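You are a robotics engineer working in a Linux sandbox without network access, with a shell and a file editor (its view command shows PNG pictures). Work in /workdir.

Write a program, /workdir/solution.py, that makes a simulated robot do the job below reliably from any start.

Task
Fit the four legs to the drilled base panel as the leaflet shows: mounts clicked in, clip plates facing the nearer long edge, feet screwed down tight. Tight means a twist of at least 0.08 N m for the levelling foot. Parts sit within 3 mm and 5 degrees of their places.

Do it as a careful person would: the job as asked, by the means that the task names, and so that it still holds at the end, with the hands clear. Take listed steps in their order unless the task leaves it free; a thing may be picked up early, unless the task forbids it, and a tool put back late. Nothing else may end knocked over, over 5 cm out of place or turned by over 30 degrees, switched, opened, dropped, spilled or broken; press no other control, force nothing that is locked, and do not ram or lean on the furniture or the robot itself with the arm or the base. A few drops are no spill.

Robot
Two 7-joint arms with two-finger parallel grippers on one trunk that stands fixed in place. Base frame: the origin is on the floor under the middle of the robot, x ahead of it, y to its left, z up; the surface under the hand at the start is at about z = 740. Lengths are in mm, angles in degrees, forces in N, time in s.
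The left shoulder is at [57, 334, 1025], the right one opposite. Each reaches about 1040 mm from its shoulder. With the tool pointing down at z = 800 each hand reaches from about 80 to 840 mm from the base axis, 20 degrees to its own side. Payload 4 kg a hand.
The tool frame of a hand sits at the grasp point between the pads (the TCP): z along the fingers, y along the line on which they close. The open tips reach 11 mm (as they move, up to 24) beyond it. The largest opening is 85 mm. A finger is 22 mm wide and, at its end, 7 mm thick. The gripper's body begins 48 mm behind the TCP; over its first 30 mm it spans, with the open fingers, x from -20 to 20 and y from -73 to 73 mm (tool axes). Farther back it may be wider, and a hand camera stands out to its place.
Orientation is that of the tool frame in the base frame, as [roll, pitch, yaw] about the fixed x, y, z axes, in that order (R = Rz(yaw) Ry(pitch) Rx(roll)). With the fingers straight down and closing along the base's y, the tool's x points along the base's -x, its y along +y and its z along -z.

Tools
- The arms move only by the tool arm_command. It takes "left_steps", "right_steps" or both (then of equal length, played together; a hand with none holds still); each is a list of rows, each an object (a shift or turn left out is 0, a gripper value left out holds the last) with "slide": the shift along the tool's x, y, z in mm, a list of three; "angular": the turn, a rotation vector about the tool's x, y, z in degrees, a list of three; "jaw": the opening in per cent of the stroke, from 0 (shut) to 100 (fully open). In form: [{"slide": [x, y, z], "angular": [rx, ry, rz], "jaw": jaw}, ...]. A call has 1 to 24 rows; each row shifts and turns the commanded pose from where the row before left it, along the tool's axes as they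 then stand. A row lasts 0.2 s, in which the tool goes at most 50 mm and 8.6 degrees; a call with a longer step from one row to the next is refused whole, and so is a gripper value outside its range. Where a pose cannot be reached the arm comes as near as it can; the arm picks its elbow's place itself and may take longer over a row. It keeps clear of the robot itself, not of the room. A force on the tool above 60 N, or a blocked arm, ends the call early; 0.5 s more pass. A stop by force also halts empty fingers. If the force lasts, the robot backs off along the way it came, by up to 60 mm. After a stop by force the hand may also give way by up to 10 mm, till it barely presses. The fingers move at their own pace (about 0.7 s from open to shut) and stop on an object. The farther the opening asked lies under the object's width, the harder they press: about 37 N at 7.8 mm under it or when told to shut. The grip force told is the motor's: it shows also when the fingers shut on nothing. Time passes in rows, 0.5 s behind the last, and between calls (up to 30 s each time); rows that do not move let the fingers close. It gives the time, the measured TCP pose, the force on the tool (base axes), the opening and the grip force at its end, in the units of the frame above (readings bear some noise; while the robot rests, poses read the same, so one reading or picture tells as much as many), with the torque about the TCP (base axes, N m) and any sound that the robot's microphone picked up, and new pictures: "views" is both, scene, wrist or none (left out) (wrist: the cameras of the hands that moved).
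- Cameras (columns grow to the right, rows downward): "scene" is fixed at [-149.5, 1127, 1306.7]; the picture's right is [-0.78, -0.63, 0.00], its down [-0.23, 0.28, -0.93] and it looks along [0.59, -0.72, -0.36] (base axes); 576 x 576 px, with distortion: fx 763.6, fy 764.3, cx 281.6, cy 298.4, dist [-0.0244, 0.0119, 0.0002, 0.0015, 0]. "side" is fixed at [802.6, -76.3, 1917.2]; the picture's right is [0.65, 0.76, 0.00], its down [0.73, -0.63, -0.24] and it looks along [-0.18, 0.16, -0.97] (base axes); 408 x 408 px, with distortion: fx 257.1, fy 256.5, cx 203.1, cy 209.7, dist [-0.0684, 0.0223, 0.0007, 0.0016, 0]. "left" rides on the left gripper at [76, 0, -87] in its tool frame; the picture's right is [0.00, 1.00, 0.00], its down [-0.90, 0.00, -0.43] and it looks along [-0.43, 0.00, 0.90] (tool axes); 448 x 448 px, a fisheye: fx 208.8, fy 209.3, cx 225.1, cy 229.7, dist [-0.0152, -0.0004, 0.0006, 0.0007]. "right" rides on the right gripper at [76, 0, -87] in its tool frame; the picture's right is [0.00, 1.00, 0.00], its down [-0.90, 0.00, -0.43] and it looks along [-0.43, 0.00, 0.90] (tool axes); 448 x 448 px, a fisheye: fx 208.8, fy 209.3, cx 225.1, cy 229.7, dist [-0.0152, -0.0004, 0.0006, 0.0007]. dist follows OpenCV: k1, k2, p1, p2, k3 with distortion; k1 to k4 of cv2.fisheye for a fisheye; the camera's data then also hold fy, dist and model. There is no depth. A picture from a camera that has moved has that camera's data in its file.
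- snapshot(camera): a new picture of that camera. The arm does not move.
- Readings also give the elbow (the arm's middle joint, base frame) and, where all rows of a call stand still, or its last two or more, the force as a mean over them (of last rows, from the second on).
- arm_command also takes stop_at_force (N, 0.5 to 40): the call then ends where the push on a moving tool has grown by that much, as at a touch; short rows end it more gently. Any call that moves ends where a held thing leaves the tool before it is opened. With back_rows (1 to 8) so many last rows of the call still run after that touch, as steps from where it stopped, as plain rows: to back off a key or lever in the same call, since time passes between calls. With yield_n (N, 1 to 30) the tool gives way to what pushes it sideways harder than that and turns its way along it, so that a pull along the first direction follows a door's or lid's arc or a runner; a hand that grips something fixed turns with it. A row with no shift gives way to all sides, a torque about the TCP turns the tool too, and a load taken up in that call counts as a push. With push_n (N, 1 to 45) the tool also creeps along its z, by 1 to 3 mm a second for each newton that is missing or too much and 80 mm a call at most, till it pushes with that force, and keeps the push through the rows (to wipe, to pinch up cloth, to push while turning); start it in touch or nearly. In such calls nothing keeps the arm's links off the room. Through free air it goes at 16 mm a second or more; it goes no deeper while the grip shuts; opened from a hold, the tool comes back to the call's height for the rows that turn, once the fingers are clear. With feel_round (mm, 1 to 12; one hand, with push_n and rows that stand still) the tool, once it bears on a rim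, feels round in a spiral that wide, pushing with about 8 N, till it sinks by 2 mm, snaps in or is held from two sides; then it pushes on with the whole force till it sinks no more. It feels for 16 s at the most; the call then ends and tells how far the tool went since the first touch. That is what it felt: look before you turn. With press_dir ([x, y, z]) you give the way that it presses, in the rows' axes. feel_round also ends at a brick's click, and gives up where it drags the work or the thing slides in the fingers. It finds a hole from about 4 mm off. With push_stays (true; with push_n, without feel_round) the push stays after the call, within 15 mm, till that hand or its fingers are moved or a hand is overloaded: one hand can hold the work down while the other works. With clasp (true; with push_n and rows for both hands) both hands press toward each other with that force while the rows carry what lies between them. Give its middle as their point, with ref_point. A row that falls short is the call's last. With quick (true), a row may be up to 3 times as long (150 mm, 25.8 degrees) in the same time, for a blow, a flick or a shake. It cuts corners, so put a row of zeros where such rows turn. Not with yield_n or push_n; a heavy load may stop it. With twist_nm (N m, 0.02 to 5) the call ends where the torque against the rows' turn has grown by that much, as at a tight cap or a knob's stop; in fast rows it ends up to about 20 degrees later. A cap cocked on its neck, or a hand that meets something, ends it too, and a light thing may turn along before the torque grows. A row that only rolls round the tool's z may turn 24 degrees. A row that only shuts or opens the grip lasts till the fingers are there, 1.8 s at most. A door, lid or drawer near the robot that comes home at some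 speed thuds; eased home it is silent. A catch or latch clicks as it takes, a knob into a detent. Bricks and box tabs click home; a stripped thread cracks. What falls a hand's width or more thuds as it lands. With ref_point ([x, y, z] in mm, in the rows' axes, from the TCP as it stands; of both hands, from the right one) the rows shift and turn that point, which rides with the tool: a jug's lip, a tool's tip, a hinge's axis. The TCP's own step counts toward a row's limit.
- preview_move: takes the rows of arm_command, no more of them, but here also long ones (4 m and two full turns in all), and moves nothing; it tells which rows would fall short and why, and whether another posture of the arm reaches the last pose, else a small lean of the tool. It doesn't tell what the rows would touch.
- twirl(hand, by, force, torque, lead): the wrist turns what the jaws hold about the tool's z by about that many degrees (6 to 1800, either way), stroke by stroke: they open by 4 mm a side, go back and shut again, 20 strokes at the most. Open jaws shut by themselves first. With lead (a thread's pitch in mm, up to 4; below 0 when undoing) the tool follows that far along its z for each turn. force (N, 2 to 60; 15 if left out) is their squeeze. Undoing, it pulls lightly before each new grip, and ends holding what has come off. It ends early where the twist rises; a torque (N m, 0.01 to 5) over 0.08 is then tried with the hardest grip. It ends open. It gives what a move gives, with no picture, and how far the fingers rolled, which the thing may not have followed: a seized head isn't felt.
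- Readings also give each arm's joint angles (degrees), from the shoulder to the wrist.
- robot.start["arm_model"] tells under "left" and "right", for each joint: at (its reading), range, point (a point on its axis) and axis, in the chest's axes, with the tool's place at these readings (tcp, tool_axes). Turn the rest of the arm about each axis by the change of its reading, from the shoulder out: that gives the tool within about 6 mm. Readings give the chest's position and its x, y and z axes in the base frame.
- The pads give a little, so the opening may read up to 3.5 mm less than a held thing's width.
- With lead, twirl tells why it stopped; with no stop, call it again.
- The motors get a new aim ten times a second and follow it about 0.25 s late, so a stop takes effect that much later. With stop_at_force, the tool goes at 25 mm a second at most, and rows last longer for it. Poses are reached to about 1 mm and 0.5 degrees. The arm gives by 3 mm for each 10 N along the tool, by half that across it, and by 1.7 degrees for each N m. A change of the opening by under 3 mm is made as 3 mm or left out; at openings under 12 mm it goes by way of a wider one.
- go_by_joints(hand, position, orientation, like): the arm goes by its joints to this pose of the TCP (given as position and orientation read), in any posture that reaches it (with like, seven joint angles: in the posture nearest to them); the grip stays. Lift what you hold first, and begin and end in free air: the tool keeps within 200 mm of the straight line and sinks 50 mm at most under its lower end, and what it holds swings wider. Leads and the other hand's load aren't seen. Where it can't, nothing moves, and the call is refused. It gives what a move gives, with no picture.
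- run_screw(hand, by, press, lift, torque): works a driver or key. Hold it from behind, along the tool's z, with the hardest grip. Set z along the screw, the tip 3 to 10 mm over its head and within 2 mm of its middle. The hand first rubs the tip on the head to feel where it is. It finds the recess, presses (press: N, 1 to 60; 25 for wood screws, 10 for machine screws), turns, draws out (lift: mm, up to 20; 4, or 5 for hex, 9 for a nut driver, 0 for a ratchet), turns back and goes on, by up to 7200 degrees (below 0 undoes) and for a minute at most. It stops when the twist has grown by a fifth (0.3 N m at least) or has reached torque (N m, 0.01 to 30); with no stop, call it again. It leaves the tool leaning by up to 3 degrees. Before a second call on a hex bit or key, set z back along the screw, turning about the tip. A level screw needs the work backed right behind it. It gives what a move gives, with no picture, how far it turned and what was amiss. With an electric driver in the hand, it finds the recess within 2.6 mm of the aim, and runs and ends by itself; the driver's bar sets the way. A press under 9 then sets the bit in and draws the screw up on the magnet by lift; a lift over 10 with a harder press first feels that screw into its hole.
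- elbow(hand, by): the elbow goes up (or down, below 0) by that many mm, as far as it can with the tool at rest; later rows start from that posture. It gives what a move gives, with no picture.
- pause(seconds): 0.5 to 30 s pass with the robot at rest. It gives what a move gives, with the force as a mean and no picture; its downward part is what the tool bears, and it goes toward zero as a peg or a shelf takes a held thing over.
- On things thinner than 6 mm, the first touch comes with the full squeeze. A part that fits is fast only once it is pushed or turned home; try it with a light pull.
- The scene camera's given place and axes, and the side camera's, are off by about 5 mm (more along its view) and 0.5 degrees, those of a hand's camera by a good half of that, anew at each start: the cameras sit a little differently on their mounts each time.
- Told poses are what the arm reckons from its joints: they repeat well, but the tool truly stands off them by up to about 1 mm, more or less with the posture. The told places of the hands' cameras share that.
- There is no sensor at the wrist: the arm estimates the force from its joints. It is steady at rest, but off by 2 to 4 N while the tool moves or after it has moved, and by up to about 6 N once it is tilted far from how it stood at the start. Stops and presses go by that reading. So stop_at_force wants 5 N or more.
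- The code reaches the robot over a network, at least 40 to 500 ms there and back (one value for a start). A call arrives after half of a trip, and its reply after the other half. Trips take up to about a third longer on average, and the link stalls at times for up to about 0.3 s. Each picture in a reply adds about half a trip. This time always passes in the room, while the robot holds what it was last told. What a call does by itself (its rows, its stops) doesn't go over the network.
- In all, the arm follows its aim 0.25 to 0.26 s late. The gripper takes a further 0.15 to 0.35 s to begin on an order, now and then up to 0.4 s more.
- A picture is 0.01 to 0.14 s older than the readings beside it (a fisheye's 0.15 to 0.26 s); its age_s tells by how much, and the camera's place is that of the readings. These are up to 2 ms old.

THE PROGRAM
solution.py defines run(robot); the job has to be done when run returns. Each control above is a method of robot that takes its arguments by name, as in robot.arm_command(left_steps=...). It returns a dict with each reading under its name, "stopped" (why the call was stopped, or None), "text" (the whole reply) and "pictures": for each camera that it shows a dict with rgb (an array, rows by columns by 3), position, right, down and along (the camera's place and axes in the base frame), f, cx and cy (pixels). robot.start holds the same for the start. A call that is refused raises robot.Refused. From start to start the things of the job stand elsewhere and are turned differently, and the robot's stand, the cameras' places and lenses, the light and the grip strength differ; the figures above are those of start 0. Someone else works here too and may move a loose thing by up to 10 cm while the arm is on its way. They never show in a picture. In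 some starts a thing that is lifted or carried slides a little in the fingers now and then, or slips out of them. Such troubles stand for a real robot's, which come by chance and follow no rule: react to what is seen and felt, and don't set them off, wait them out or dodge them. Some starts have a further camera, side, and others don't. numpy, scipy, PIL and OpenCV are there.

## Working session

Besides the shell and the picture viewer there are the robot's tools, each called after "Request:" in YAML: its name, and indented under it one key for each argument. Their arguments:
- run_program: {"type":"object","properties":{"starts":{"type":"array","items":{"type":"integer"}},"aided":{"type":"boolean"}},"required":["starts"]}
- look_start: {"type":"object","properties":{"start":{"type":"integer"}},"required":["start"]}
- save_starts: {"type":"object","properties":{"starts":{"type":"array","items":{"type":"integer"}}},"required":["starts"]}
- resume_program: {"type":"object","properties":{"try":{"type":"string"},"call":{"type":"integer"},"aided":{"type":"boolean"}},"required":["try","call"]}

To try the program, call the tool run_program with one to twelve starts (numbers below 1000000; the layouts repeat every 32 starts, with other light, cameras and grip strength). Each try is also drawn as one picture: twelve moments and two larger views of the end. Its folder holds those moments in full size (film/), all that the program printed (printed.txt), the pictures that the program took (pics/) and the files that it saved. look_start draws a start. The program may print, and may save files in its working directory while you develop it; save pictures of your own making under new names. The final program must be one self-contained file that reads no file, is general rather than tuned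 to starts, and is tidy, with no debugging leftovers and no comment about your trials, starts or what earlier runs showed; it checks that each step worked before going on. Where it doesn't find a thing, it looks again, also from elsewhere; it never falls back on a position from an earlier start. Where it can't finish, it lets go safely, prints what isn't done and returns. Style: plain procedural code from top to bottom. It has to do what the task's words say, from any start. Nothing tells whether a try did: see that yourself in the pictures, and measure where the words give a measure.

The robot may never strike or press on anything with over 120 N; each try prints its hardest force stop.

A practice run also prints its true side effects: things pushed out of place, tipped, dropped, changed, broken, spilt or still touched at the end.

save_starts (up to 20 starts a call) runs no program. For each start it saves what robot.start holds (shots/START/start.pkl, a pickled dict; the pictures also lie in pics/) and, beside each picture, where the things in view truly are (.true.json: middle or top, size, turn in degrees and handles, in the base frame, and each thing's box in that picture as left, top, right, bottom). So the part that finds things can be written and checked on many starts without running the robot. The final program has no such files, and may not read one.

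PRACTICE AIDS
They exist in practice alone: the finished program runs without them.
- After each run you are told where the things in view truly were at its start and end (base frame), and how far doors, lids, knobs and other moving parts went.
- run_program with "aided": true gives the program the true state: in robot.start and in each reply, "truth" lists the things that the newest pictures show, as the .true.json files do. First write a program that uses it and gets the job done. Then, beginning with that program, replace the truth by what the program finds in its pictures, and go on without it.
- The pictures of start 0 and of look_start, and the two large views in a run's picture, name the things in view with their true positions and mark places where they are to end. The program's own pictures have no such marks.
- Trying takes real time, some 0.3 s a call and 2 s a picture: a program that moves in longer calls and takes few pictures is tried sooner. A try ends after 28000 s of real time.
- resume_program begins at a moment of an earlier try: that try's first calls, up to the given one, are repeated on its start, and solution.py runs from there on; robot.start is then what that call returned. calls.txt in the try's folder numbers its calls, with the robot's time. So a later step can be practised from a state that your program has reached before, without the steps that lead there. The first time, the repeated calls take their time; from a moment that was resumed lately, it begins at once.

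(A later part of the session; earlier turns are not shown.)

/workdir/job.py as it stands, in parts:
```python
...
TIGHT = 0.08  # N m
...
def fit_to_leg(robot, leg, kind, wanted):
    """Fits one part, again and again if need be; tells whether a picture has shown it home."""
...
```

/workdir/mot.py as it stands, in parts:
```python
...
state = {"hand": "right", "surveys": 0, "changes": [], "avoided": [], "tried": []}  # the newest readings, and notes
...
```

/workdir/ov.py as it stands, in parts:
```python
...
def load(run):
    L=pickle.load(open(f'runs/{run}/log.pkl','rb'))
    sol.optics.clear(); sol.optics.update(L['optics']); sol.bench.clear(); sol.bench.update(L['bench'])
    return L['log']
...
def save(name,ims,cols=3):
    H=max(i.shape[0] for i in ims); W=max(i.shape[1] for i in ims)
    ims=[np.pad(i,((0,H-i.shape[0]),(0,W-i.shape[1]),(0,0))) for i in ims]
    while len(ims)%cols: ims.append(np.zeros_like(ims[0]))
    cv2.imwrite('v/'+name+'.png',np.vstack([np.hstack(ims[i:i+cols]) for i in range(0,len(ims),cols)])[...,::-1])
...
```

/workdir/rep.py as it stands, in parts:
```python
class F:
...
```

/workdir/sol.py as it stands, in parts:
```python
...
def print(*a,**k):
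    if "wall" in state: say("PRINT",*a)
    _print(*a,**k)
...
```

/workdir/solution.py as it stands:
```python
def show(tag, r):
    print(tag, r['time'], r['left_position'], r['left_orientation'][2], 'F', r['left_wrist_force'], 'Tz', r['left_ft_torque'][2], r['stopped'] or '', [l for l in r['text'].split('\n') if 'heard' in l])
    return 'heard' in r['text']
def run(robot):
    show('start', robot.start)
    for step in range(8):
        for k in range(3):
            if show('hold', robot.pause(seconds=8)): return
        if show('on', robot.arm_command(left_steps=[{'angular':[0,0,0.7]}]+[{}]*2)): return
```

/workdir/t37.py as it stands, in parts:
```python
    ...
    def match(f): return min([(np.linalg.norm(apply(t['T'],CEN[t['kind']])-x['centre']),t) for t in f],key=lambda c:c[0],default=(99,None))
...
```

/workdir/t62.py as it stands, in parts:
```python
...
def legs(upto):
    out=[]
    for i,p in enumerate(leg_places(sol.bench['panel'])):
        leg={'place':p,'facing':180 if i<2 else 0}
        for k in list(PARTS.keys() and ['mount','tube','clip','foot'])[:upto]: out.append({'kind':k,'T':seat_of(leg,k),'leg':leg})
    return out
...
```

Request:
resume_program:
  try: "028_start1001"
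  call: 439
  aided: true

```text
start 1001: the program ran to its end; ended at 1495 s after 32 calls; force stops 0; side effects: wl foot2 is still touched; picture: runs/036_start1001/film.png
truly, at the start (base frame, mm): leg tube middle [682.0, 357.0, 782.0], turned -87.0 degrees; kickboard clip middle [491.0, 446.0, 748.0], turned 72.0 degrees; leg tube middle [439.0, -498.0, 782.0], turned -14.0 degrees; kickboard clip middle [502.0, -400.0, 748.0], turned -96.0 degrees; leg tube middle [705.0, 274.0, 782.0], turned 34.0 degrees; kickboard clip middle [574.0, 419.0, 748.0], turned 86.0 degrees; leg tube middle [734.0, -388.0, 782.0], turned 71.0 degrees; kickboard clip middle [612.0, -376.0, 748.0], turned 100.0 degrees; leg mount middle [451.0, 312.0, 757.0], turned -83.0 degrees; levelling foot middle [785.0, 489.0, 755.0], turned -170.0 degrees; leg mount middle [463.0, -289.0, 757.0], turned -85.0 degrees; levelling foot middle [597.0, -290.0, 755.0], turned 105.0 degrees; leg mount middle [598.0, 321.0, 757.0], turned -171.0 degrees; levelling foot middle [830.0, 367.0, 755.0], turned 91.0 degrees; leg mount middle [640.0, -464.0, 757.0], turned 133.0 degrees; levelling foot middle [524.0, -485.0, 755.0], turned -97.0 degrees
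truly, at the end (base frame, mm): leg tube middle [692.0, 179.0, 804.0], turned 177.0 degrees; kickboard clip middle [697.0, 181.0, 789.0], turned 112.0 degrees; leg tube middle [516.0, -131.0, 804.0], turned 90.0 degrees; kickboard clip middle [509.0, -130.0, 789.0], turned -101.0 degrees; leg tube middle [516.0, 179.0, 804.0], turned 90.0 degrees; kickboard clip middle [510.0, 180.0, 789.0], turned -105.0 degrees; leg tube middle [691.0, -131.0, 804.0], turned 180.0 degrees; kickboard clip middle [697.0, -129.0, 789.0], turned 109.0 degrees; leg mount middle [692.0, 179.0, 764.0], turned 90.0 degrees; levelling foot middle [516.0, 179.0, 845.0], turned -124.0 degrees; leg mount middle [692.0, -131.0, 764.0], turned -90.0 degrees; levelling foot middle [597.0, -290.0, 755.0], turned 105.0 degrees; leg mount middle [516.0, 179.0, 764.0], turned 90.0 degrees; levelling foot middle [691.0, 178.0, 846.0], turned 147.0 degrees; leg mount middle [516.0, -131.0, 764.0], turned 90.0 degrees; levelling foot middle [524.0, -485.0, 755.0], turned -97.0 degrees
start 1270.7 [692.3, 178.9, 868.8] -15.8 F [0.4, -0.1, 1.2] Tz 0.36  []
hold 1279.5 [692.3, 178.8, 868.8] -15.8 F [0.4, -0.1, 1.3] Tz 0.35  []
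hold 1288.4 [692.3, 178.8, 868.8] -15.8 F [0.4, -0.1, 1.2] Tz 0.31  []
hold 1297.3 [692.3, 178.8, 868.8] -15.8 F [0.3, -0.1, 1.2] Tz 0.34  []
on 1298.7 [692.4, 179.0, 868.8] -16.4 F [0.0, -1.0, 1.1] Tz 0.53  []
hold 1307.6 [692.4, 179.0, 868.8] -16.4 F [0.0, -0.9, 1.2] Tz 0.52  []
hold 1316.4 [692.4, 178.9, 868.8] -16.5 F [0.0, -1.0, 1.0] Tz 0.48  []
hold 1325.3 [692.4, 178.9, 868.8] -16.5 F [0.0, -0.9, 1.1] Tz 0.48  []
on 1326.8 [692.0, 178.8, 868.8] -17.1 F [0.7, 0.3, 0.9] Tz 0.52  []
hold 1335.7 [692.0, 178.6, 868.9] -17.2 F [0.7, 0.6, 1.2] Tz 0.5  []
hold 1344.5 [691.9, 178.6, 868.9] -17.2 F [0.5, 0.5, 1.2] Tz 0.49  []
hold 1353.4 [691.9, 178.6, 868.9] -17.3 F [0.5, 0.5, 1.3] Tz 0.48  []
on 1354.8 [692.4, 178.4, 868.9] -18.2 F [-0.2, -0.1, 1.5] Tz 0.45  []
hold 1363.7 [692.3, 178.6, 868.9] -18.2 F [-0.3, -0.7, 1.5] Tz 0.44  []
hold 1372.5 [692.3, 178.6, 868.9] -18.2 F [-0.6, -0.7, 1.6] Tz 0.43  []
hold 1381.4 [692.3, 178.6, 868.9] -18.2 F [-0.4, -0.7, 1.6] Tz 0.42  []
on 1382.8 [692.3, 178.7, 868.9] -18.6 F [-0.7, -0.6, 1.2] Tz 0.36  []
hold 1391.7 [692.3, 178.7, 868.9] -18.6 F [-0.8, -0.7, 1.3] Tz 0.33  []
hold 1400.5 [692.3, 178.7, 868.9] -18.6 F [-0.9, -0.6, 1.2] Tz 0.32  []
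hold 1409.4 [692.3, 178.7, 868.9] -18.7 F [-0.9, -0.7, 1.2] Tz 0.33  []
on 1410.9 [692.4, 178.8, 868.9] -19.2 F [-0.8, -0.4, 0.5] Tz 0.5  []
hold 1419.7 [692.4, 178.8, 868.9] -19.3 F [-0.8, -0.4, 0.6] Tz 0.46  []
hold 1428.5 [692.3, 178.9, 868.9] -19.5 F [-1.0, -0.9, 1.2] Tz 0.27  []
hold 1437.4 [692.3, 178.9, 868.9] -19.5 F [-0.9, -1.0, 1.3] Tz 0.23  []
on 1438.8 [692.3, 179.0, 868.9] -20.1 F [-0.7, -0.8, 1.5] Tz 0.4  []
hold 1447.7 [692.3, 179.0, 868.9] -20.1 F [-0.6, -0.7, 1.5] Tz 0.38  []
hold 1456.5 [692.3, 179.0, 868.9] -20.1 F [-0.7, -0.7, 1.7] Tz 0.35  []
hold 1465.4 [692.3, 179.0, 868.9] -20.2 F [-0.8, -0.8, 1.5] Tz 0.31  []
on 1466.8 [692.4, 178.7, 868.9] -20.6 F [-0.9, -0.1, 1.6] Tz 0.44  []
hold 1475.7 [692.3, 178.2, 868.2] -21.3 F [-2.2, -2.0, 2.5] Tz 0.24  []
hold 1484.6 [692.3, 178.2, 868.2] -21.3 F [-2.2, -2.0, 2.5] Tz 0.27  []
hold 1493.4 [692.3, 178.2, 868.2] -21.3 F [-2.1, -2.1, 2.7] Tz 0.27  []
on 1494.9 [692.2, 178.0, 868.1] -21.9 F [-3.1, -2.0, 1.8] Tz 0.27  []
```

```bash
cd /workdir; head -45 runs/036_start1001/printed.txt | cut -c1-170
```

```text
start 1270.7 [692.3, 178.9, 868.8] -15.8 F [0.4, -0.1, 1.2] Tz 0.36  []
hold 1279.5 [692.3, 178.8, 868.8] -15.8 F [0.4, -0.1, 1.3] Tz 0.35  []
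hold 1288.4 [692.3, 178.8, 868.8] -15.8 F [0.4, -0.1, 1.2] Tz 0.31  []
hold 1297.3 [692.3, 178.8, 868.8] -15.8 F [0.3, -0.1, 1.2] Tz 0.34  []
on 1298.7 [692.4, 179.0, 868.8] -16.4 F [0.0, -1.0, 1.1] Tz 0.53  []
hold 1307.6 [692.4, 179.0, 868.8] -16.4 F [0.0, -0.9, 1.2] Tz 0.52  []
hold 1316.4 [692.4, 178.9, 868.8] -16.5 F [0.0, -1.0, 1.0] Tz 0.48  []
hold 1325.3 [692.4, 178.9, 868.8] -16.5 F [0.0, -0.9, 1.1] Tz 0.48  []
on 1326.8 [692.0, 178.8, 868.8] -17.1 F [0.7, 0.3, 0.9] Tz 0.52  []
hold 1335.7 [692.0, 178.6, 868.9] -17.2 F [0.7, 0.6, 1.2] Tz 0.5  []
hold 1344.5 [691.9, 178.6, 868.9] -17.2 F [0.5, 0.5, 1.2] Tz 0.49  []
hold 1353.4 [691.9, 178.6, 868.9] -17.3 F [0.5, 0.5, 1.3] Tz 0.48  []
on 1354.8 [692.4, 178.4, 868.9] -18.2 F [-0.2, -0.1, 1.5] Tz 0.45  []
hold 1363.7 [692.3, 178.6, 868.9] -18.2 F [-0.3, -0.7, 1.5] Tz 0.44  []
hold 1372.5 [692.3, 178.6, 868.9] -18.2 F [-0.6, -0.7, 1.6] Tz 0.43  []
hold 1381.4 [692.3, 178.6, 868.9] -18.2 F [-0.4, -0.7, 1.6] Tz 0.42  []
on 1382.8 [692.3, 178.7, 868.9] -18.6 F [-0.7, -0.6, 1.2] Tz 0.36  []
hold 1391.7 [692.3, 178.7, 868.9] -18.6 F [-0.8, -0.7, 1.3] Tz 0.33  []
hold 1400.5 [692.3, 178.7, 868.9] -18.6 F [-0.9, -0.6, 1.2] Tz 0.32  []
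hold 1409.4 [692.3, 178.7, 868.9] -18.7 F [-0.9, -0.7, 1.2] Tz 0.33  []
on 1410.9 [692.4, 178.8, 868.9] -19.2 F [-0.8, -0.4, 0.5] Tz 0.5  []
hold 1419.7 [692.4, 178.8, 868.9] -19.3 F [-0.8, -0.4, 0.6] Tz 0.46  []
hold 1428.5 [692.3, 178.9, 868.9] -19.5 F [-1.0, -0.9, 1.2] Tz 0.27  []
hold 1437.4 [692.3, 178.9, 868.9] -19.5 F [-0.9, -1.0, 1.3] Tz 0.23  []
on 1438.8 [692.3, 179.0, 868.9] -20.1 F [-0.7, -0.8, 1.5] Tz 0.4  []
hold 1447.7 [692.3, 179.0, 868.9] -20.1 F [-0.6, -0.7, 1.5] Tz 0.38  []
hold 1456.5 [692.3, 179.0, 868.9] -20.1 F [-0.7, -0.7, 1.7] Tz 0.35  []
hold 1465.4 [692.3, 179.0, 868.9] -20.2 F [-0.8, -0.8, 1.5] Tz 0.31  []
on 1466.8 [692.4, 178.7, 868.9] -20.6 F [-0.9, -0.1, 1.6] Tz 0.44  []
hold 1475.7 [692.3, 178.2, 868.2] -21.3 F [-2.2, -2.0, 2.5] Tz 0.24  []
hold 1484.6 [692.3, 178.2, 868.2] -21.3 F [-2.2, -2.0, 2.5] Tz 0.27  []
hold 1493.4 [692.3, 178.2, 868.2] -21.3 F [-2.1, -2.1, 2.7] Tz 0.27  []
on 1494.9 [692.2, 178.0, 868.1] -21.9 F [-3.1, -2.0, 1.8] Tz 0.27  []
```

```bash
cd /workdir && cat runs/028_start1004/printed.txt; ls runs/028_start1004/film; grep -n "clip" vis.py | head -20; sed -n '/^def find_plate/,/^def /p' vis.py; grep -h "plate" runs/027_start*/trace.txt | awk '{print $4}' | sort -n | head -12
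```

```text
near right leg, clip: the part slipped out of the fingers
All four legs are fitted.
00_0s.png
01_46s.png
02_106s.png
03_138s.png
04_194s.png
05_281s.png
06_397s.png
07_567s.png
08_793s.png
09_1041s.png
10_1253s.png
11_1442s.png
1:"""Fits four legs to a drilled base panel in the leaflet's order: all mounts, then tubes, clips and feet.
46:    return np.degrees(np.arccos(np.clip(T[2, 2], -1, 1)))
105:    "clip": {"solids": ring(17.5, 21.3, -140, 140, 0, 16)
236:    lighter = on_grey * np.abs(rise[..., 0]) if kind == "clip" else rise[..., 0]
238:    k, i = np.arange(len(points)), np.clip(score.argmax(1), 1, len(steps) - 2)
272:    """By how many degrees a seated clip is turned from its place, and how clearly it shows. It is lighter than the
316:        weight = np.clip((dark[box] - 0.1) / 0.25, 0, 1)
378:SURE = {"mount": 0.78, "tube": 0.75, "foot": 0.8, "clip": 0.6}
432:    image = np.clip(np.minimum(dark, (0.42 - warmth / wood) / 0.13), -1, 1)
452:        values = image.take((moved @ (1, image.shape[1]))[:, None] + pixels @ (1, image.shape[1]), mode="clip")
476:    if option["kind"] == "clip" and lean(T) > 90:
477:        T = upended("clip", T)
497:    if "clip" in kinds and not any(map(is_sure, fits)):
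498:        poses = [resting("clip", turn((0, 0, yaw)), seed) for yaw in range(0, 360, 40)]
499:        fits += [fitted(o, views, others, [ON_TABLE]) for o in ranked("clip", poses, views)]
519:    pixels = [np.clip(project(cam, level).round().astype(int), 0, len(cam["rgb"]) - 1) for cam in cams]
def find_plate(cam, seat):
    """By how many degrees a seated clip is turned from its place, and how clearly it shows. It is lighter than the
    mount under it: at the plate's inner edge and ends, and at the sides of its neck and ring."""
    sides = np.c_[disc(1, corners=72)[9:18], np.zeros(9)]
    edges = [([(28.3, y, 16) for y in range(9, 21)], (-1, 0, 0), 0.1),
             ([(29, 22.7, 16), (30, 22.7, 16)] + [(30.9, 22.7, z) for z in (16, 13, 10)], (0, 1, 0), 0.35),
             ([(x, 6.5, 16) for x in range(23, 27)], (0, 1, 0), 0.2),
             (21.3 * sides + (0, 0, 16), sides, 0.35)]
    places = np.array(list(product(np.arange(-1.5, 1.6, 0.25), np.arange(-40, 40.1, 0.5))))
    poses = np.array([seat @ upright(0, aside, 0, yaw) for aside, yaw in places])
    contrasts = []
    for points, outward, _ in edges:
        layers = np.array([[(points + out * np.array(outward)) * (1, side, 1) for side in (-1, 1)]
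                           for out in np.arange(-2.5, 2.6, 0.5)])
        spots = layers.reshape(-1, 3) @ poses[:, :3, :3].transpose(0, 2, 1) + poses[:, None, :3, 3]
        light = np.log(np.abs(sample(cam, cam["tones"], spots)[..., 0]) + 10).reshape(len(poses), len(layers), -1).mean(2)
        contrasts.append(np.max(light[:, :-4] - light[:, 4:], axis=1))
    best = np.argmax(np.array([weight for _, _, weight in edges]) @ contrasts - 0.0075 * places[:, 0] ** 2)
    return places[best, 1], (contrasts[0][best] + contrasts[1][best]) / 2

# ---------------------------------------------------------------- the panel

TABLE, PANEL_TOP = 740.0, 756.0
TABLE_FRONT, TABLE_SIDE = 200, 600  # from the panel's middle to the table's edges
PEGS = np.array([[x, y, 0] for x in (-17, 17) for y in (-27, 27)], float)


def find_spots(cam, centre, half, z, step=0.5):
0.09850822
0.10903938
0.2783759
0.35463965
0.37036854
0.37658006
0.3898787
0.39952773
0.40128148
0.41161025
0.4216021
0.42672604
```

View /workdir/runs/028_start1004/film.png

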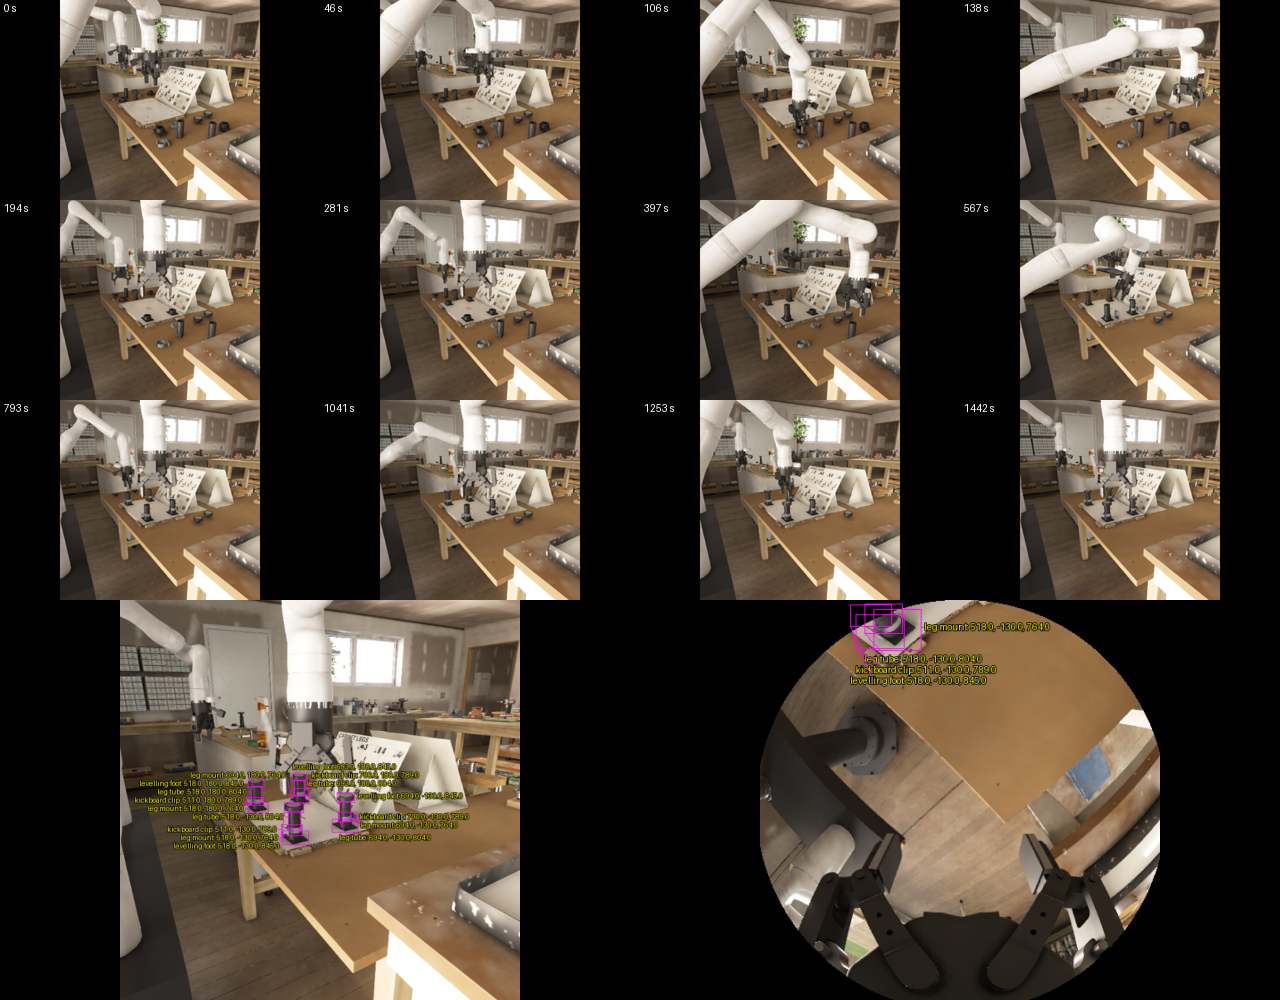

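```bash
cd /workdir && python3 - <<'E'
import glob,json,numpy as np
from PIL import Image, ImageDraw
out=[]
for f in sorted(glob.glob('runs/028_start1004/pics/*_right.json')):
    j=json.load(open(f)); p=np.array(j['position'])
    if abs(p[1]+130)<6 and (abs(p[0]-518+76)<8 or abs(p[0]-694-76)<8): out.append((f,p))
for f,p in out: print(f,p)
W=Image.new('RGB',(1400,700))
for i,(f,p) in enumerate(out[-8:]):
    im=Image.open(f.replace('.json','.png')).convert('RGB').crop((165,120,285,240)).resize((350,350),Image.BICUBIC).point(lambda v:255*(v/255)**0.6); ImageDraw.Draw(im).text((5,5),f[-14:]+str(p),fill=(255,255,0))
    W.paste(im,(350*(i%4),350*(i//4)))
W.save('v/a.png')
E
```

```text
runs/028_start1004/pics/076_right.json [ 768.6 -129.2  975.3]
runs/028_start1004/pics/104_right.json [ 439.4 -129.   975.5]
runs/028_start1004/pics/216_right.json [ 439.7 -128.6  975.4]
runs/028_start1004/pics/237_right.json [ 768.9 -129.   975.8]
runs/028_start1004/pics/257_right.json [ 768.2 -128.5  976.6]
runs/028_start1004/pics/272_right.json [ 768.4 -129.5  976.5]
runs/028_start1004/pics/285_right.json [ 439.7 -129.1  976.3]
runs/028_start1004/pics/359_right.json [ 439.3 -128.7  975.8]
runs/028_start1004/pics/487_right.json [ 440.  -128.3 1001.9]
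runs/028_start1004/pics/527_right.json [ 768.2 -129.1 1002.4]
```

View /workdir/v/a.png

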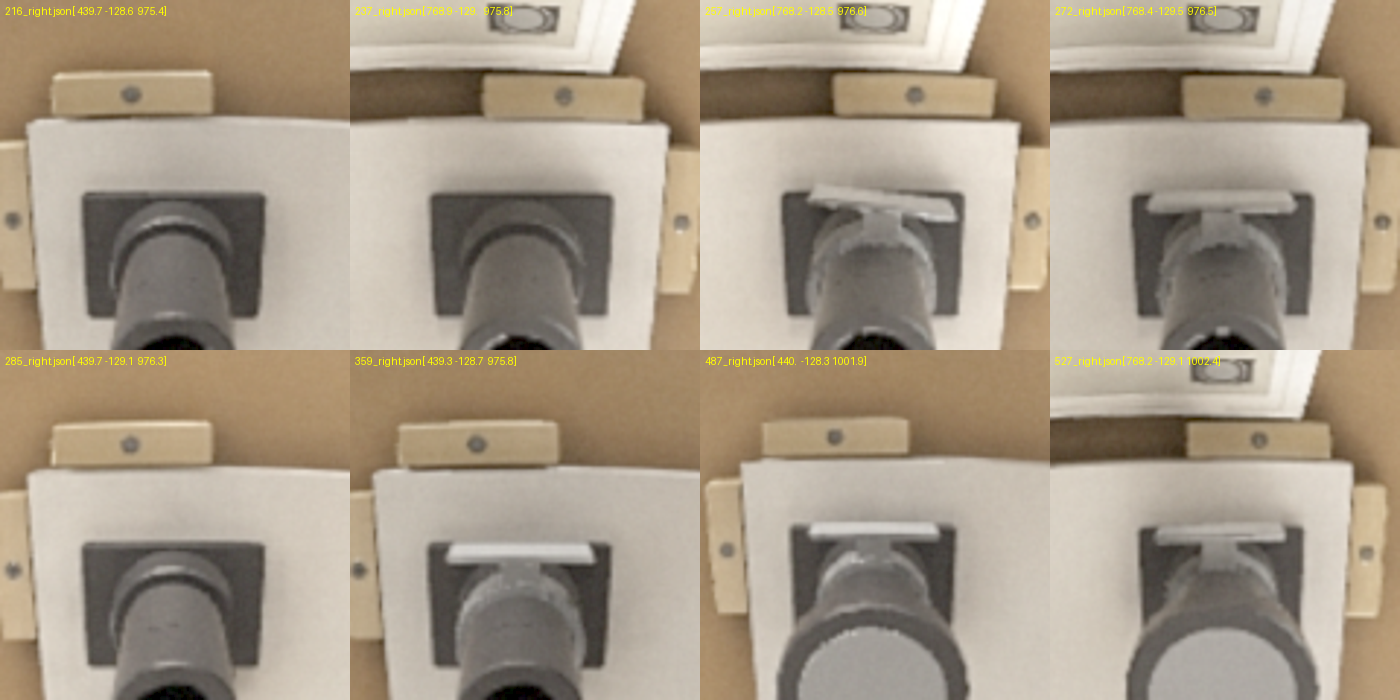

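```bash
cd /workdir && python3 - <<'E'
from rep import F
j=F('job.py')
j('''    """Turns the foot on in small steps; tells whether the wrist has felt several times the twist that counts as tight."""
''','''    """Turns the foot on degree by degree, so as not to wedge the tube in its mount; tells whether the wrist has felt
    well over the twist that counts as tight."""
''')
j('''[{"angular": [0, 0, 1]}] * 2 + [{}] * 2)''','''[{"angular": [0, 0, 1]}, {}, {}])''')
j('''> 4 * TIGHT''','''> 3 * TIGHT''')
j('''def fit_to_leg(robot, leg, kind, wanted):
    """Fits one part, again and again if need be; tells whether a picture has shown it home."""
    leg.update(driven=False, pushes=0, askew=0)
    state["clicked"] = False
    for attempt in range(12):
''','''def fit_to_leg(robot, leg, kind, wanted, attempts):
    """Fits one part, again and again if need be; tells whether a picture has shown it home. Each attempt but
    number 0 begins with a look at the leg, and the late ones allow for more of the clip's tolerance."""
    for attempt in attempts:
''')
j('''    for name, index in (("near right", 0), ("near left", 1), ("far right", 2), ("far left", 3)):
''','''    for name, index in (("near right", 0), ("near left", 1), ("far right", 2), ("far left", 3)):
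''')
j('''        if not fit_to_leg(robot, legs[name], kind, wanted):
            return
        to_do.pop(0)
''','''        if kind == "last check":
            done = fit_to_leg(robot, legs[name], "foot", 1, range(8, 13))
        else:
            legs[name].update(driven=False, pushes=0, askew=0)
            state["clicked"] = False
            done = fit_to_leg(robot, legs[name], kind, wanted, range(12))
        if not done:
            return
        to_do.pop(0)
''')
j('''    to_do = [(kind, name) for kind, way in (("mount", 1), ("tube", -1), ("clip", 1), ("foot", -1)) for name in names[::way]]
''','''    to_do = [(kind, name) for i, kind in enumerate(("mount", "tube", "clip", "foot", "last check"))
             for name in names[::(-1) ** i]]
''')
E
sed -n '/^def fit_to_leg/,$p' job.py; cat final.sh build.sh; cat rep.py
```

```text
def fit_to_leg(robot, leg, kind, wanted, attempts):
    """Fits one part, again and again if need be; tells whether a picture has shown it home. Each attempt but
    number 0 begins with a look at the leg, and the late ones allow for more of the clip's tolerance."""
    for attempt in attempts:
        log('step', kind, leg["name"], attempt)
        try:
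            thing = None
            if attempt:
                free_hand(robot)
                last, T = state["hand"], inspect(robot, leg, kind)
                things[:] = [t for t in things if not (t.get("leg") is leg and t["kind"] == kind)]
                if T is None:
                    leg["driven"] = False
                    survey(robot, last)
                    if lacking(things):
                        survey(robot, other(last))
                else:
                    thing = {"kind": kind, "T": T, "leg": leg}
                    things[:] = [t for t in things if t.get("leg") or distance(t, T[:3, 3]) > 15] + [thing]
                    if is_down(leg, kind, T) and abs(leg["askew"]) < (2.4 if attempt < 8 else 4.4):
                        return True
            if thing and kind == "foot" and is_down(leg, kind, T):
                turn_clip_back(robot, leg)
            else:
                put_in(robot, leg, plan_fitting(leg, thing) if thing else choose(robot, leg, kind, wanted))
        except (Trouble, robot.Refused) as trouble:
            print("%s leg, %s: %s" % (leg["name"], kind, trouble))
            state["avoided"] += state["tried"]
        state["tried"] = []
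    return False

# ---------------------------------------------------------------- the job

def assemble(robot, to_do):
    """Works through the leaflet's steps, and strikes each off the list once it is seen done."""
    for _ in range(3):
        try:
            explore(robot)
            break
        except Trouble as trouble:
            print(trouble)
    else:
        return
    legs = {}
    for name, index in (("near right", 0), ("near left", 1), ("far right", 2), ("far left", 3)):
        hand = name.split()[1]
        legs[name] = {"name": name, "hand": hand, "facing": 180 if index < 2 else 0,
                      "place": leg_places(optics[hand]["panel"])[index]}
    while to_do:
        kind, name = to_do[0]
        wanted = sum(k == kind and legs[n]["hand"] == legs[name]["hand"] for k, n in to_do)
        if kind == "last check":
            done = fit_to_leg(robot, legs[name], "foot", 1, range(8, 13))
        else:
            legs[name].update(driven=False, pushes=0, askew=0)
            state["clicked"] = False
            done = fit_to_leg(robot, legs[name], kind, wanted, range(12))
        if not done:
            return
        to_do.pop(0)


def run(robot):
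    """Fits the legs, takes the hands clear and tells what, if anything, is left to do."""
    note(robot.start)
    log('start', robot)
    names = ["far right", "near right", "far left", "near left"]
    to_do = [(kind, name) for i, kind in enumerate(("mount", "tube", "clip", "foot", "last check"))
             for name in names[::(-1) ** i]]
    try:
        assemble(robot, to_do)
        free_hand(robot)
        for hand in SIDE:
            park(robot, hand)
    except (Trouble, robot.Refused) as trouble:
        print(trouble)
    print("Not done: " + ", ".join("%s of the %s leg" % step for step in to_do) if to_do else "All four legs are fitted.")
    log('end')
#!/bin/bash
cd /workdir; cat vis.py mot.py job.py | grep -v '^ *log(' > solution.py; python -c "import solution"
#!/bin/bash
cd /workdir; cat vis.py mot.py job.py dev.py $1 > solution.py; cp solution.py sol.py; python -c "import sol"
class F:
    def __init__(s,n): s.n=n; s.t=open(n).read()
    def __call__(s,a,b):
        assert s.t.count(a)==1,(s.t.count(a),a)
        s.t=s.t.replace(a,b); open(s.n,'w').write(s.t)
    def cut(s,a,z,b):
        i=s.t.index(a); k=s.t.index(z,i); s.t=s.t[:i]+b+s.t[k:]; open(s.n,'w').write(s.t)
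```

```bash
cd /workdir && ./build.sh
```

```text
(no output)
```

Request:
run_program:
  starts: [1001,66,67,68,70,71]
  aided: true

```text
start 1001: the program ran to its end; ended at 1430 s after 445 calls; force stops 0; side effects: none; picture: runs/037_start1001/film.png
truly, at the start (base frame, mm): leg tube middle [682.0, 357.0, 782.0], turned -87.0 degrees; kickboard clip middle [491.0, 446.0, 748.0], turned 72.0 degrees; leg tube middle [439.0, -498.0, 782.0], turned -14.0 degrees; kickboard clip middle [502.0, -400.0, 748.0], turned -96.0 degrees; leg tube middle [705.0, 274.0, 782.0], turned 34.0 degrees; kickboard clip middle [574.0, 419.0, 748.0], turned 86.0 degrees; leg tube middle [734.0, -388.0, 782.0], turned 71.0 degrees; kickboard clip middle [612.0, -376.0, 748.0], turned 100.0 degrees; leg mount middle [451.0, 312.0, 757.0], turned -83.0 degrees; levelling foot middle [785.0, 489.0, 755.0], turned -170.0 degrees; leg mount middle [463.0, -289.0, 757.0], turned -85.0 degrees; levelling foot middle [597.0, -290.0, 755.0], turned 105.0 degrees; leg mount middle [598.0, 321.0, 757.0], turned -171.0 degrees; levelling foot middle [830.0, 367.0, 755.0], turned 91.0 degrees; leg mount middle [640.0, -464.0, 757.0], turned 133.0 degrees; levelling foot middle [524.0, -485.0, 755.0], turned -97.0 degrees
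truly, at the end (base frame, mm): leg tube middle [693.0, 180.0, 804.0], turned 178.0 degrees; kickboard clip middle [699.0, 180.0, 789.0], turned 91.0 degrees; leg tube middle [518.0, -130.0, 804.0], turned 88.0 degrees; kickboard clip middle [511.0, -130.0, 789.0], turned -90.0 degrees; leg tube middle [517.0, 180.0, 804.0], turned -2.0 degrees; kickboard clip middle [510.0, 180.0, 789.0], turned -89.0 degrees; leg tube middle [694.0, -130.0, 804.0], turned 178.0 degrees; kickboard clip middle [700.0, -130.0, 789.0], turned 91.0 degrees; leg mount middle [693.0, 180.0, 764.0], turned 90.0 degrees; levelling foot middle [517.0, 180.0, 845.0], turned -140.0 degrees; leg mount middle [694.0, -130.0, 764.0], turned -90.0 degrees; levelling foot middle [518.0, -130.0, 845.0], turned 22.0 degrees; leg mount middle [517.0, 180.0, 764.0], turned -90.0 degrees; levelling foot middle [693.0, 180.0, 845.0], turned -152.0 degrees; leg mount middle [518.0, -130.0, 764.0], turned 90.0 degrees; levelling foot middle [694.0, -130.0, 845.0], turned -176.0 degrees
All four legs are fitted.

start 66: the program ran to its end; ended at 1393 s after 446 calls; force stops 0; side effects: none; picture: runs/037_start66/film.png
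truly, at the start (base frame, mm): leg tube middle [660.0, 507.0, 782.0], turned 149.0 degrees; kickboard clip middle [456.0, 440.0, 748.0], turned -111.0 degrees; leg tube middle [782.0, -408.0, 782.0], turned 125.0 degrees; kickboard clip middle [472.0, -388.0, 748.0], turned -100.0 degrees; leg tube middle [644.0, 279.0, 782.0], turned 101.0 degrees; kickboard clip middle [576.0, 410.0, 748.0], turned 50.0 degrees; leg tube middle [790.0, -269.0, 782.0], turned 169.0 degrees; kickboard clip middle [573.0, -362.0, 748.0], turned 88.0 degrees; leg mount middle [469.0, 337.0, 757.0], turned 177.0 degrees; levelling foot middle [797.0, 553.0, 755.0], turned -71.0 degrees; leg mount middle [467.0, -262.0, 757.0], turned -39.0 degrees; levelling foot middle [513.0, -473.0, 755.0], turned 150.0 degrees; leg mount middle [577.0, 311.0, 757.0], turned -94.0 degrees; levelling foot middle [710.0, 418.0, 755.0], turned -122.0 degrees; leg mount middle [571.0, -249.0, 757.0], turned -65.0 degrees; levelling foot middle [691.0, -246.0, 755.0], turned 17.0 degrees
truly, at the end (base frame, mm): leg tube middle [517.0, 180.0, 804.0], turned -2.0 degrees; kickboard clip middle [510.0, 180.0, 789.0], turned -90.0 degrees; leg tube middle [517.0, -130.0, 804.0], turned -92.0 degrees; kickboard clip middle [510.0, -130.0, 789.0], turned -88.0 degrees; leg tube middle [693.0, 180.0, 804.0], turned -2.0 degrees; kickboard clip middle [699.0, 180.0, 789.0], turned 89.0 degrees; leg tube middle [693.0, -130.0, 804.0], turned 178.0 degrees; kickboard clip middle [699.0, -130.0, 789.0], turned 90.0 degrees; leg mount middle [693.0, 180.0, 764.0], turned -90.0 degrees; levelling foot middle [693.0, 180.0, 845.0], turned 20.0 degrees; leg mount middle [693.0, -130.0, 764.0], turned -90.0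 degrees; levelling foot middle [517.0, -130.0, 845.0], turned 122.0 degrees; leg mount middle [517.0, 180.0, 764.0], turned 90.0 degrees; levelling foot middle [517.0, 180.0, 845.0], turned -79.0 degrees; leg mount middle [517.0, -130.0, 764.0], turned -90.0 degrees; levelling foot middle [693.0, -130.0, 845.0], turned -110.0 degrees
far right leg, foot: the fingers did not close on the foot
All four legs are fitted.

start 67: the program ran to its end; ended at 1340 s after 468 calls; force stops 0; side effects: none; picture: runs/037_start67/film.png
truly, at the start (base frame, mm): leg tube middle [834.0, 494.0, 782.0], turned -35.0 degrees; kickboard clip middle [466.0, 400.0, 748.0], turned -29.0 degrees; leg tube middle [460.0, -483.0, 782.0], turned 37.0 degrees; kickboard clip middle [428.0, -374.0, 748.0], turned -98.0 degrees; leg tube middle [699.0, 340.0, 782.0], turned 173.0 degrees; kickboard clip middle [587.0, 439.0, 748.0], turned 87.0 degrees; leg tube middle [503.0, -371.0, 782.0], turned 124.0 degrees; kickboard clip middle [745.0, -252.0, 748.0], turned -62.0 degrees; leg mount middle [448.0, 281.0, 757.0], turned 8.0 degrees; levelling foot middle [715.0, 527.0, 755.0], turned -60.0 degrees; leg mount middle [546.0, -278.0, 757.0], turned -92.0 degrees; levelling foot middle [638.0, -346.0, 755.0], turned -15.0 degrees; leg mount middle [556.0, 303.0, 757.0], turned 123.0 degrees; levelling foot middle [605.0, 524.0, 755.0], turned -65.0 degrees; leg mount middle [638.0, -246.0, 757.0], turned -17.0 degrees; levelling foot middle [921.0, -277.0, 755.0], turned -23.0 degrees
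truly, at the end (base frame, mm): leg tube middle [694.0, 179.0, 804.0], turned -90.0 degrees; kickboard clip middle [700.0, 179.0, 789.0], turned 90.0 degrees; leg tube middle [693.0, -130.0, 804.0], turned 88.0 degrees; kickboard clip middle [700.0, -130.0, 789.0], turned 91.0 degrees; leg tube middle [518.0, 180.0, 804.0], turned 88.0 degrees; kickboard clip middle [511.0, 180.0, 789.0], turned -88.0 degrees; leg tube middle [517.0, -130.0, 804.0], turned -92.0 degrees; kickboard clip middle [511.0, -130.0, 789.0], turned -91.0 degrees; leg mount middle [518.0, 180.0, 764.0], turned -90.0 degrees; levelling foot middle [694.0, 179.0, 845.0], turned 49.0 degrees; leg mount middle [693.0, -130.0, 764.0], turned 90.0 degrees; levelling foot middle [517.0, -130.0, 845.0], turned -104.0 degrees; leg mount middle [694.0, 180.0, 764.0], turned 90.0 degrees; levelling foot middle [518.0, 180.0, 845.0], turned -23.0 degrees; leg mount middle [517.0, -130.0, 764.0], turned 90.0 degrees; levelling foot middle [693.0, -130.0, 845.0], turned 157.0 degrees
far right leg, mount: the fingers did not close on the mount
All four legs are fitted.

start 68: the program ran to its end; ended at 1376 s after 441 calls; force stops 0; side effects: none; picture: runs/037_start68/film.png
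truly, at the start (base frame, mm): leg tube middle [531.0, 563.0, 782.0], turned 72.0 degrees; kickboard clip middle [494.0, 460.0, 748.0], turned -121.0 degrees; leg tube middle [552.0, -448.0, 782.0], turned 165.0 degrees; kickboard clip middle [494.0, -351.0, 748.0], turned 16.0 degrees; leg tube middle [796.0, 531.0, 782.0], turned -52.0 degrees; kickboard clip middle [597.0, 463.0, 748.0], turned 70.0 degrees; leg tube middle [654.0, -359.0, 782.0], turned -27.0 degrees; kickboard clip middle [574.0, -349.0, 748.0], turned 109.0 degrees; leg mount middle [491.0, 351.0, 757.0], turned -87.0 degrees; levelling foot middle [623.0, 370.0, 755.0], turned -117.0 degrees; leg mount middle [470.0, -246.0, 757.0], turned -115.0 degrees; levelling foot middle [768.0, -235.0, 755.0], turned 33.0 degrees; leg mount middle [733.0, 407.0, 757.0], turned -173.0 degrees; levelling foot middle [646.0, 557.0, 755.0], turned -30.0 degrees; leg mount middle [567.0, -199.0, 757.0], turned -120.0 degrees; levelling foot middle [681.0, -270.0, 755.0], turned 167.0 degrees
truly, at the end (base frame, mm): leg tube middle [516.0, 230.0, 804.0], turned -92.0 degrees; kickboard clip middle [510.0, 230.0, 789.0], turned -89.0 degrees; leg tube middle [518.0, -80.0, 804.0], turned -92.0 degrees; kickboard clip middle [511.0, -80.0, 789.0], turned -91.0 degrees; leg tube middle [692.0, 230.0, 804.0], turned -92.0 degrees; kickboard clip middle [699.0, 230.0, 789.0], turned 90.0 degrees; leg tube middle [694.0, -80.0, 804.0], turned -2.0 degrees; kickboard clip middle [700.0, -79.0, 789.0], turned 90.0 degrees; leg mount middle [692.0, 230.0, 764.0], turned -90.0 degrees; levelling foot middle [692.0, 230.0, 845.0], turned -11.0 degrees; leg mount middle [694.0, -80.0, 764.0], turned -90.0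 degrees; levelling foot middle [694.0, -80.0, 845.0], turned -163.0 degrees; leg mount middle [516.0, 230.0, 764.0], turned -90.0 degrees; levelling foot middle [516.0, 230.0, 845.0], turned 19.0 degrees; leg mount middle [518.0, -80.0, 764.0], turned 90.0 degrees; levelling foot middle [518.0, -80.0, 845.0], turned 90.0 degrees
far left leg, mount: the fingers did not close on the mount
All four legs are fitted.

start 70: the program ran to its end; ended at 1257 s after 434 calls; force stops 0; side effects: none; picture: runs/037_start70/film.png
truly, at the start (base frame, mm): leg tube middle [644.0, 441.0, 782.0], turned 77.0 degrees; kickboard clip middle [479.0, 456.0, 748.0], turned 23.0 degrees; leg tube middle [539.0, -227.0, 782.0], turned -166.0 degrees; kickboard clip middle [466.0, -434.0, 748.0], turned -121.0 degrees; leg tube middle [774.0, 326.0, 782.0], turned 9.0 degrees; kickboard clip middle [695.0, 341.0, 748.0], turned 121.0 degrees; leg tube middle [650.0, -296.0, 782.0], turned 18.0 degrees; kickboard clip middle [543.0, -304.0, 748.0], turned 99.0 degrees; leg mount middle [468.0, 349.0, 757.0], turned -100.0 degrees; levelling foot middle [761.0, 451.0, 755.0], turned -87.0 degrees; leg mount middle [454.0, -294.0, 757.0], turned 106.0 degrees; levelling foot middle [679.0, -405.0, 755.0], turned -176.0 degrees; leg mount middle [571.0, 331.0, 757.0], turned 14.0 degrees; levelling foot middle [624.0, 525.0, 755.0], turned -30.0 degrees; leg mount middle [900.0, -439.0, 757.0], turned 1.0 degrees; levelling foot middle [828.0, -298.0, 755.0], turned 84.0 degrees
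truly, at the end (base frame, mm): leg tube middle [517.0, 180.0, 804.0], turned -2.0 degrees; kickboard clip middle [511.0, 180.0, 789.0], turned -90.0 degrees; leg tube middle [517.0, -130.0, 804.0], turned -2.0 degrees; kickboard clip middle [511.0, -130.0, 789.0], turned -91.0 degrees; leg tube middle [693.0, 180.0, 804.0], turned -92.0 degrees; kickboard clip middle [700.0, 180.0, 789.0], turned 91.0 degrees; leg tube middle [693.0, -130.0, 804.0], turned 88.0 degrees; kickboard clip middle [699.0, -130.0, 789.0], turned 90.0 degrees; leg mount middle [693.0, 180.0, 764.0], turned -90.0 degrees; levelling foot middle [693.0, 180.0, 845.0], turned 14.0 degrees; leg mount middle [693.0, -130.0, 764.0], turned 90.0 degrees; levelling foot middle [517.0, -130.0, 845.0], turned 109.0 degrees; leg mount middle [517.0, 180.0, 764.0], turned 90.0 degrees; levelling foot middle [517.0, 180.0, 845.0], turned 28.0 degrees; leg mount middle [517.0, -130.0, 764.0], turned -90.0 degrees; levelling foot middle [693.0, -130.0, 845.0], turned -97.0 degrees
All four legs are fitted.

start 71: the program ran to its end; ended at 1651 s after 515 calls; force stops 0; side effects: none; picture: runs/037_start71/film.png
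truly, at the start (base frame, mm): leg tube middle [633.0, 390.0, 782.0], turned 129.0 degrees; kickboard clip middle [478.0, 312.0, 748.0], turned -73.0 degrees; leg tube middle [685.0, -404.0, 782.0], turned -39.0 degrees; kickboard clip middle [499.0, -428.0, 748.0], turned -95.0 degrees; leg tube middle [891.0, 345.0, 782.0], turned 172.0 degrees; kickboard clip middle [590.0, 295.0, 748.0], turned 89.0 degrees; leg tube middle [713.0, -328.0, 782.0], turned 34.0 degrees; kickboard clip middle [577.0, -446.0, 748.0], turned 10.0 degrees; leg mount middle [513.0, 206.0, 757.0], turned -51.0 degrees; levelling foot middle [894.0, 247.0, 755.0], turned 174.0 degrees; leg mount middle [447.0, -343.0, 757.0], turned -167.0 degrees; levelling foot middle [483.0, -569.0, 755.0], turned -180.0 degrees; leg mount middle [720.0, 383.0, 757.0], turned -127.0 degrees; levelling foot middle [768.0, 204.0, 755.0], turned 63.0 degrees; leg mount middle [563.0, -347.0, 757.0], turned 86.0 degrees; levelling foot middle [711.0, -501.0, 755.0], turned -135.0 degrees
truly, at the end (base frame, mm): leg tube middle [516.0, 81.0, 804.0], turned -2.0 degrees; kickboard clip middle [698.0, 81.0, 789.0], turned 89.0 degrees; leg tube middle [692.0, -229.0, 804.0], turned -2.0 degrees; kickboard clip middle [509.0, -230.0, 789.0], turned -88.0 degrees; leg tube middle [692.0, 81.0, 804.0], turned 88.0 degrees; kickboard clip middle [509.0, 80.0, 789.0], turned -88.0 degrees; leg tube middle [516.0, -229.0, 804.0], turned 88.0 degrees; kickboard clip middle [698.0, -229.0, 789.0], turned 91.0 degrees; leg mount middle [516.0, 81.0, 764.0], turned -90.0 degrees; levelling foot middle [692.0, 81.0, 845.0], turned -18.0 degrees; leg mount middle [516.0, -229.0, 764.0], turned 90.0 degrees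; levelling foot middle [516.0, -229.0, 845.0], turned 120.0 degrees; leg mount middle [692.0, 81.0, 764.0], turned -91.0 degrees; levelling foot middle [516.0, 81.0, 845.0], turned 88.0 degrees; leg mount middle [692.0, -229.0, 764.0], turned -90.0 degrees; levelling foot middle [692.0, -229.0, 845.0], turned 118.0 degrees
near right leg, clip: things are not where they were
All four legs are fitted.
```

```bash
cd /workdir && md5sum solution.py sol.py && python3 - <<'E'
import glob,re
import numpy as np
seqs=[]
for f in sorted(glob.glob('runs/037_start*/trace.txt')):
    cur=[]
    for l in open(f):
        m=re.match(r'\s*[\d.]+\s+twist (-?[\d.]+)',l)
        if m: cur.append(float(m.group(1)))
        elif cur: seqs.append((f.split('/')[1],cur)); cur=[]
for n,s in seqs: print(n,s)
last=np.array([s[-1] for n,s in seqs]); print(len(seqs), np.percentile(last,[0,10,50,90,100]))
E
for r in 1001 66 67 68 70 71; do echo == $r; grep -E "step foot .* (8|9|10|11|12)$|slant|PRINT" runs/037_start$r/trace.txt | cut -c1-120; grep plate runs/037_start$r/trace.txt | tail -4 | cut -c1-60; done
```

```text
7d4f60da74fea71bbd055587fad1eb59  solution.py
7d4f60da74fea71bbd055587fad1eb59  sol.py
037_start1001 [0.11, 0.12, 0.02, 0.16, 0.13, 0.18, 0.31]
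037_start1001 [-0.01, -0.02, -0.1, 0.07, 0.12, 0.19, 0.2, 0.12, 0.25]
037_start1001 [-0.09, 0.01, 0.15, 0.18, 0.16, 0.17, 0.1, 0.16, 0.16, 0.43]
037_start1001 [-0.07, -0.15, -0.02, 0.1, 0.15, 0.18, 0.08, 0.18, 0.28]
037_start66 [-0.02, -0.01, 0.06, 0.06, 0.06, 0.03, 0.08, 0.08, 0.11, 0.33]
037_start66 [-0.02, 0.02, 0.14, 0.23, 0.27]
037_start66 [0.1, 0.06, 0.1, 0.14, 0.22, 0.2, 0.21, 0.25]
037_start66 [0.02, 0.07, 0.1, 0.15, 0.24]
037_start67 [0.03, 0.06, -0.04, 0.09, -0.03, 0.05, 0.07, 0.02, 0.28]
037_start67 [0.07, 0.19, 0.32]
037_start67 [0.01, 0.02, 0.1, 0.19, 0.23, 0.3]
037_start67 [0.01, -0.07, -0.13, 0.11, 0.1, 0.11, 0.15, 0.15, 0.31]
037_start68 [-0.06, -0.04, 0.07, 0.22, 0.24]
037_start68 [-0.05, -0.05, -0.04, -0.16, 0.0, 0.09, 0.06, -0.08, -0.04, 0.11, 0.16, 0.31]
037_start68 [0.08, -0.06, 0.14, 0.16, 0.33]
037_start68 [0.02, -0.02, 0.0, 0.06, 0.09, 0.04, 0.16, 0.18, 0.28]
037_start70 [-0.08, -0.03, -0.07, 0.13, 0.14, 0.04, 0.1, 0.24, 0.46]
037_start70 [-0.04, 0.02, 0.01, -0.04, 0.13, 0.15, 0.21, 0.22, 0.16, 0.3]
037_start70 [0.06, 0.11, 0.17, 0.25]
037_start70 [-0.01, 0.13, 0.12, 0.12, 0.12, 0.14, 0.17, 0.13, 0.2, 0.38]
037_start71 [0.05, -0.02, 0.03, 0.15, 0.23, 0.16, 0.2, 0.17, 0.28]
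037_start71 [-0.07, -0.02, 0.08, 0.17, 0.1, 0.12, 0.01, 0.06, 0.2, 0.34]
037_start71 [0.02, 0.0, 0.03, 0.01, -0.01, -0.03, 0.03, 0.11, 0.17, 0.39]
037_start71 [-0.04, 0.0, 0.07, 0.18, 0.12, 0.2, 0.15, 0.11, 0.21, 0.39]
24 [0.24  0.25  0.305 0.39  0.46 ]
== 1001
1390.5 step foot far right 8
1393.9 step foot near right 8
1402.8 step foot far left 8
1413.7 step foot near left 8
1430.0 PRINT All four legs are fitted.
1393.9 plate 0.0 0.7795011 [-0.88  0.54  0.05]
1402.8 plate -1.0 0.7844403 [-0.48 -0.24  0.04]
1413.7 plate 0.0 0.64537203 [0.22 0.37 0.05]
1422.6 plate 1.5 0.7641512 [ 0.12 -0.4   0.01]
== 66
1169.5 PRINT far right leg, foot: the fingers did not close on the foot
1355.4 step foot far right 8
1358.6 step foot near right 8
1367.0 step foot far left 8
1377.4 step foot near left 8
1392.7 PRINT All four legs are fitted.
1358.6 plate 0.0 0.76404905 [-0.01  0.34  0.02]
1367.0 plate 2.0 0.77621865 [-0.14  0.67  0.03]
1377.4 plate -1.5 0.82132053 [-0.79 -0.1   0.07]
1385.8 plate -0.5 0.9075042 [-0.94  0.16  0.05]
== 67
 103.9 PRINT far right leg, mount: the fingers did not close on the mount
 960.7 slant 30.3 left [683. 173. 809. 210.  24. -42.   0.]
1306.2 step foot far right 8
1308.8 step foot near right 8
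1316.6 step foot far left 8
1326.3 step foot near left 8
1340.2 PRINT All four legs are fitted.
1308.8 plate 1.5 0.9639455 [-0.78 -0.02  0.06]
1316.6 plate -1.0 0.9430438 [-0.99 -0.43  0.05]
1326.3 plate -0.5 0.8288481 [0.85 1.51 0.03]
1333.9 plate 2.0 0.7000439 [-0.29  0.22  0.02]
== 68
 206.2 PRINT far left leg, mount: the fingers did not close on the mount
1338.6 step foot far right 8
1341.8 step foot near right 8
1350.0 step foot far left 8
1360.3 step foot near left 8
1376.0 PRINT All four legs are fitted.
1341.8 plate 0.5 0.6756927 [-0.33  0.01  0.01]
1350.0 plate -1.0 0.69005895 [0.77 0.37 0.03]
1360.3 plate -0.5 0.6674417 [0.37 0.02 0.06]
1368.9 plate 1.0 0.8666122 [-0.53 -0.14  0.04]
== 70
1222.7 step foot far right 8
1225.2 step foot near right 8
1232.8 step foot far left 8
1242.5 step foot near left 8
1256.5 PRINT All four legs are fitted.
1225.2 plate -0.5 0.64738417 [-0.47 -0.36  0.01]
1232.8 plate -0.5 0.7556708 [-0.12 -0.38  0.01]
1242.5 plate 0.5 0.6040628 [-0.04 -0.24 -0.02]
1250.1 plate -0.5 0.5368707 [-0.95  0.76 -0.03]
== 71
 749.2 PRINT near right leg, clip: things are not where they were
1609.9 step foot far right 8
1613.7 step foot near right 8
1622.7 step foot far left 8
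1634.6 step foot near left 8
1650.9 PRINT All four legs are fitted.
1613.7 plate 0.5 0.868683 [-0.34 -0.31  0.05]
1622.7 plate 1.0 0.8569149 [-0.01  0.16  0.03]
1634.6 plate -1.0 0.6729044 [0.06 0.51 0.01]
1643.7 plate 1.5 0.6852212 [-0.2   0.24  0.02]
```

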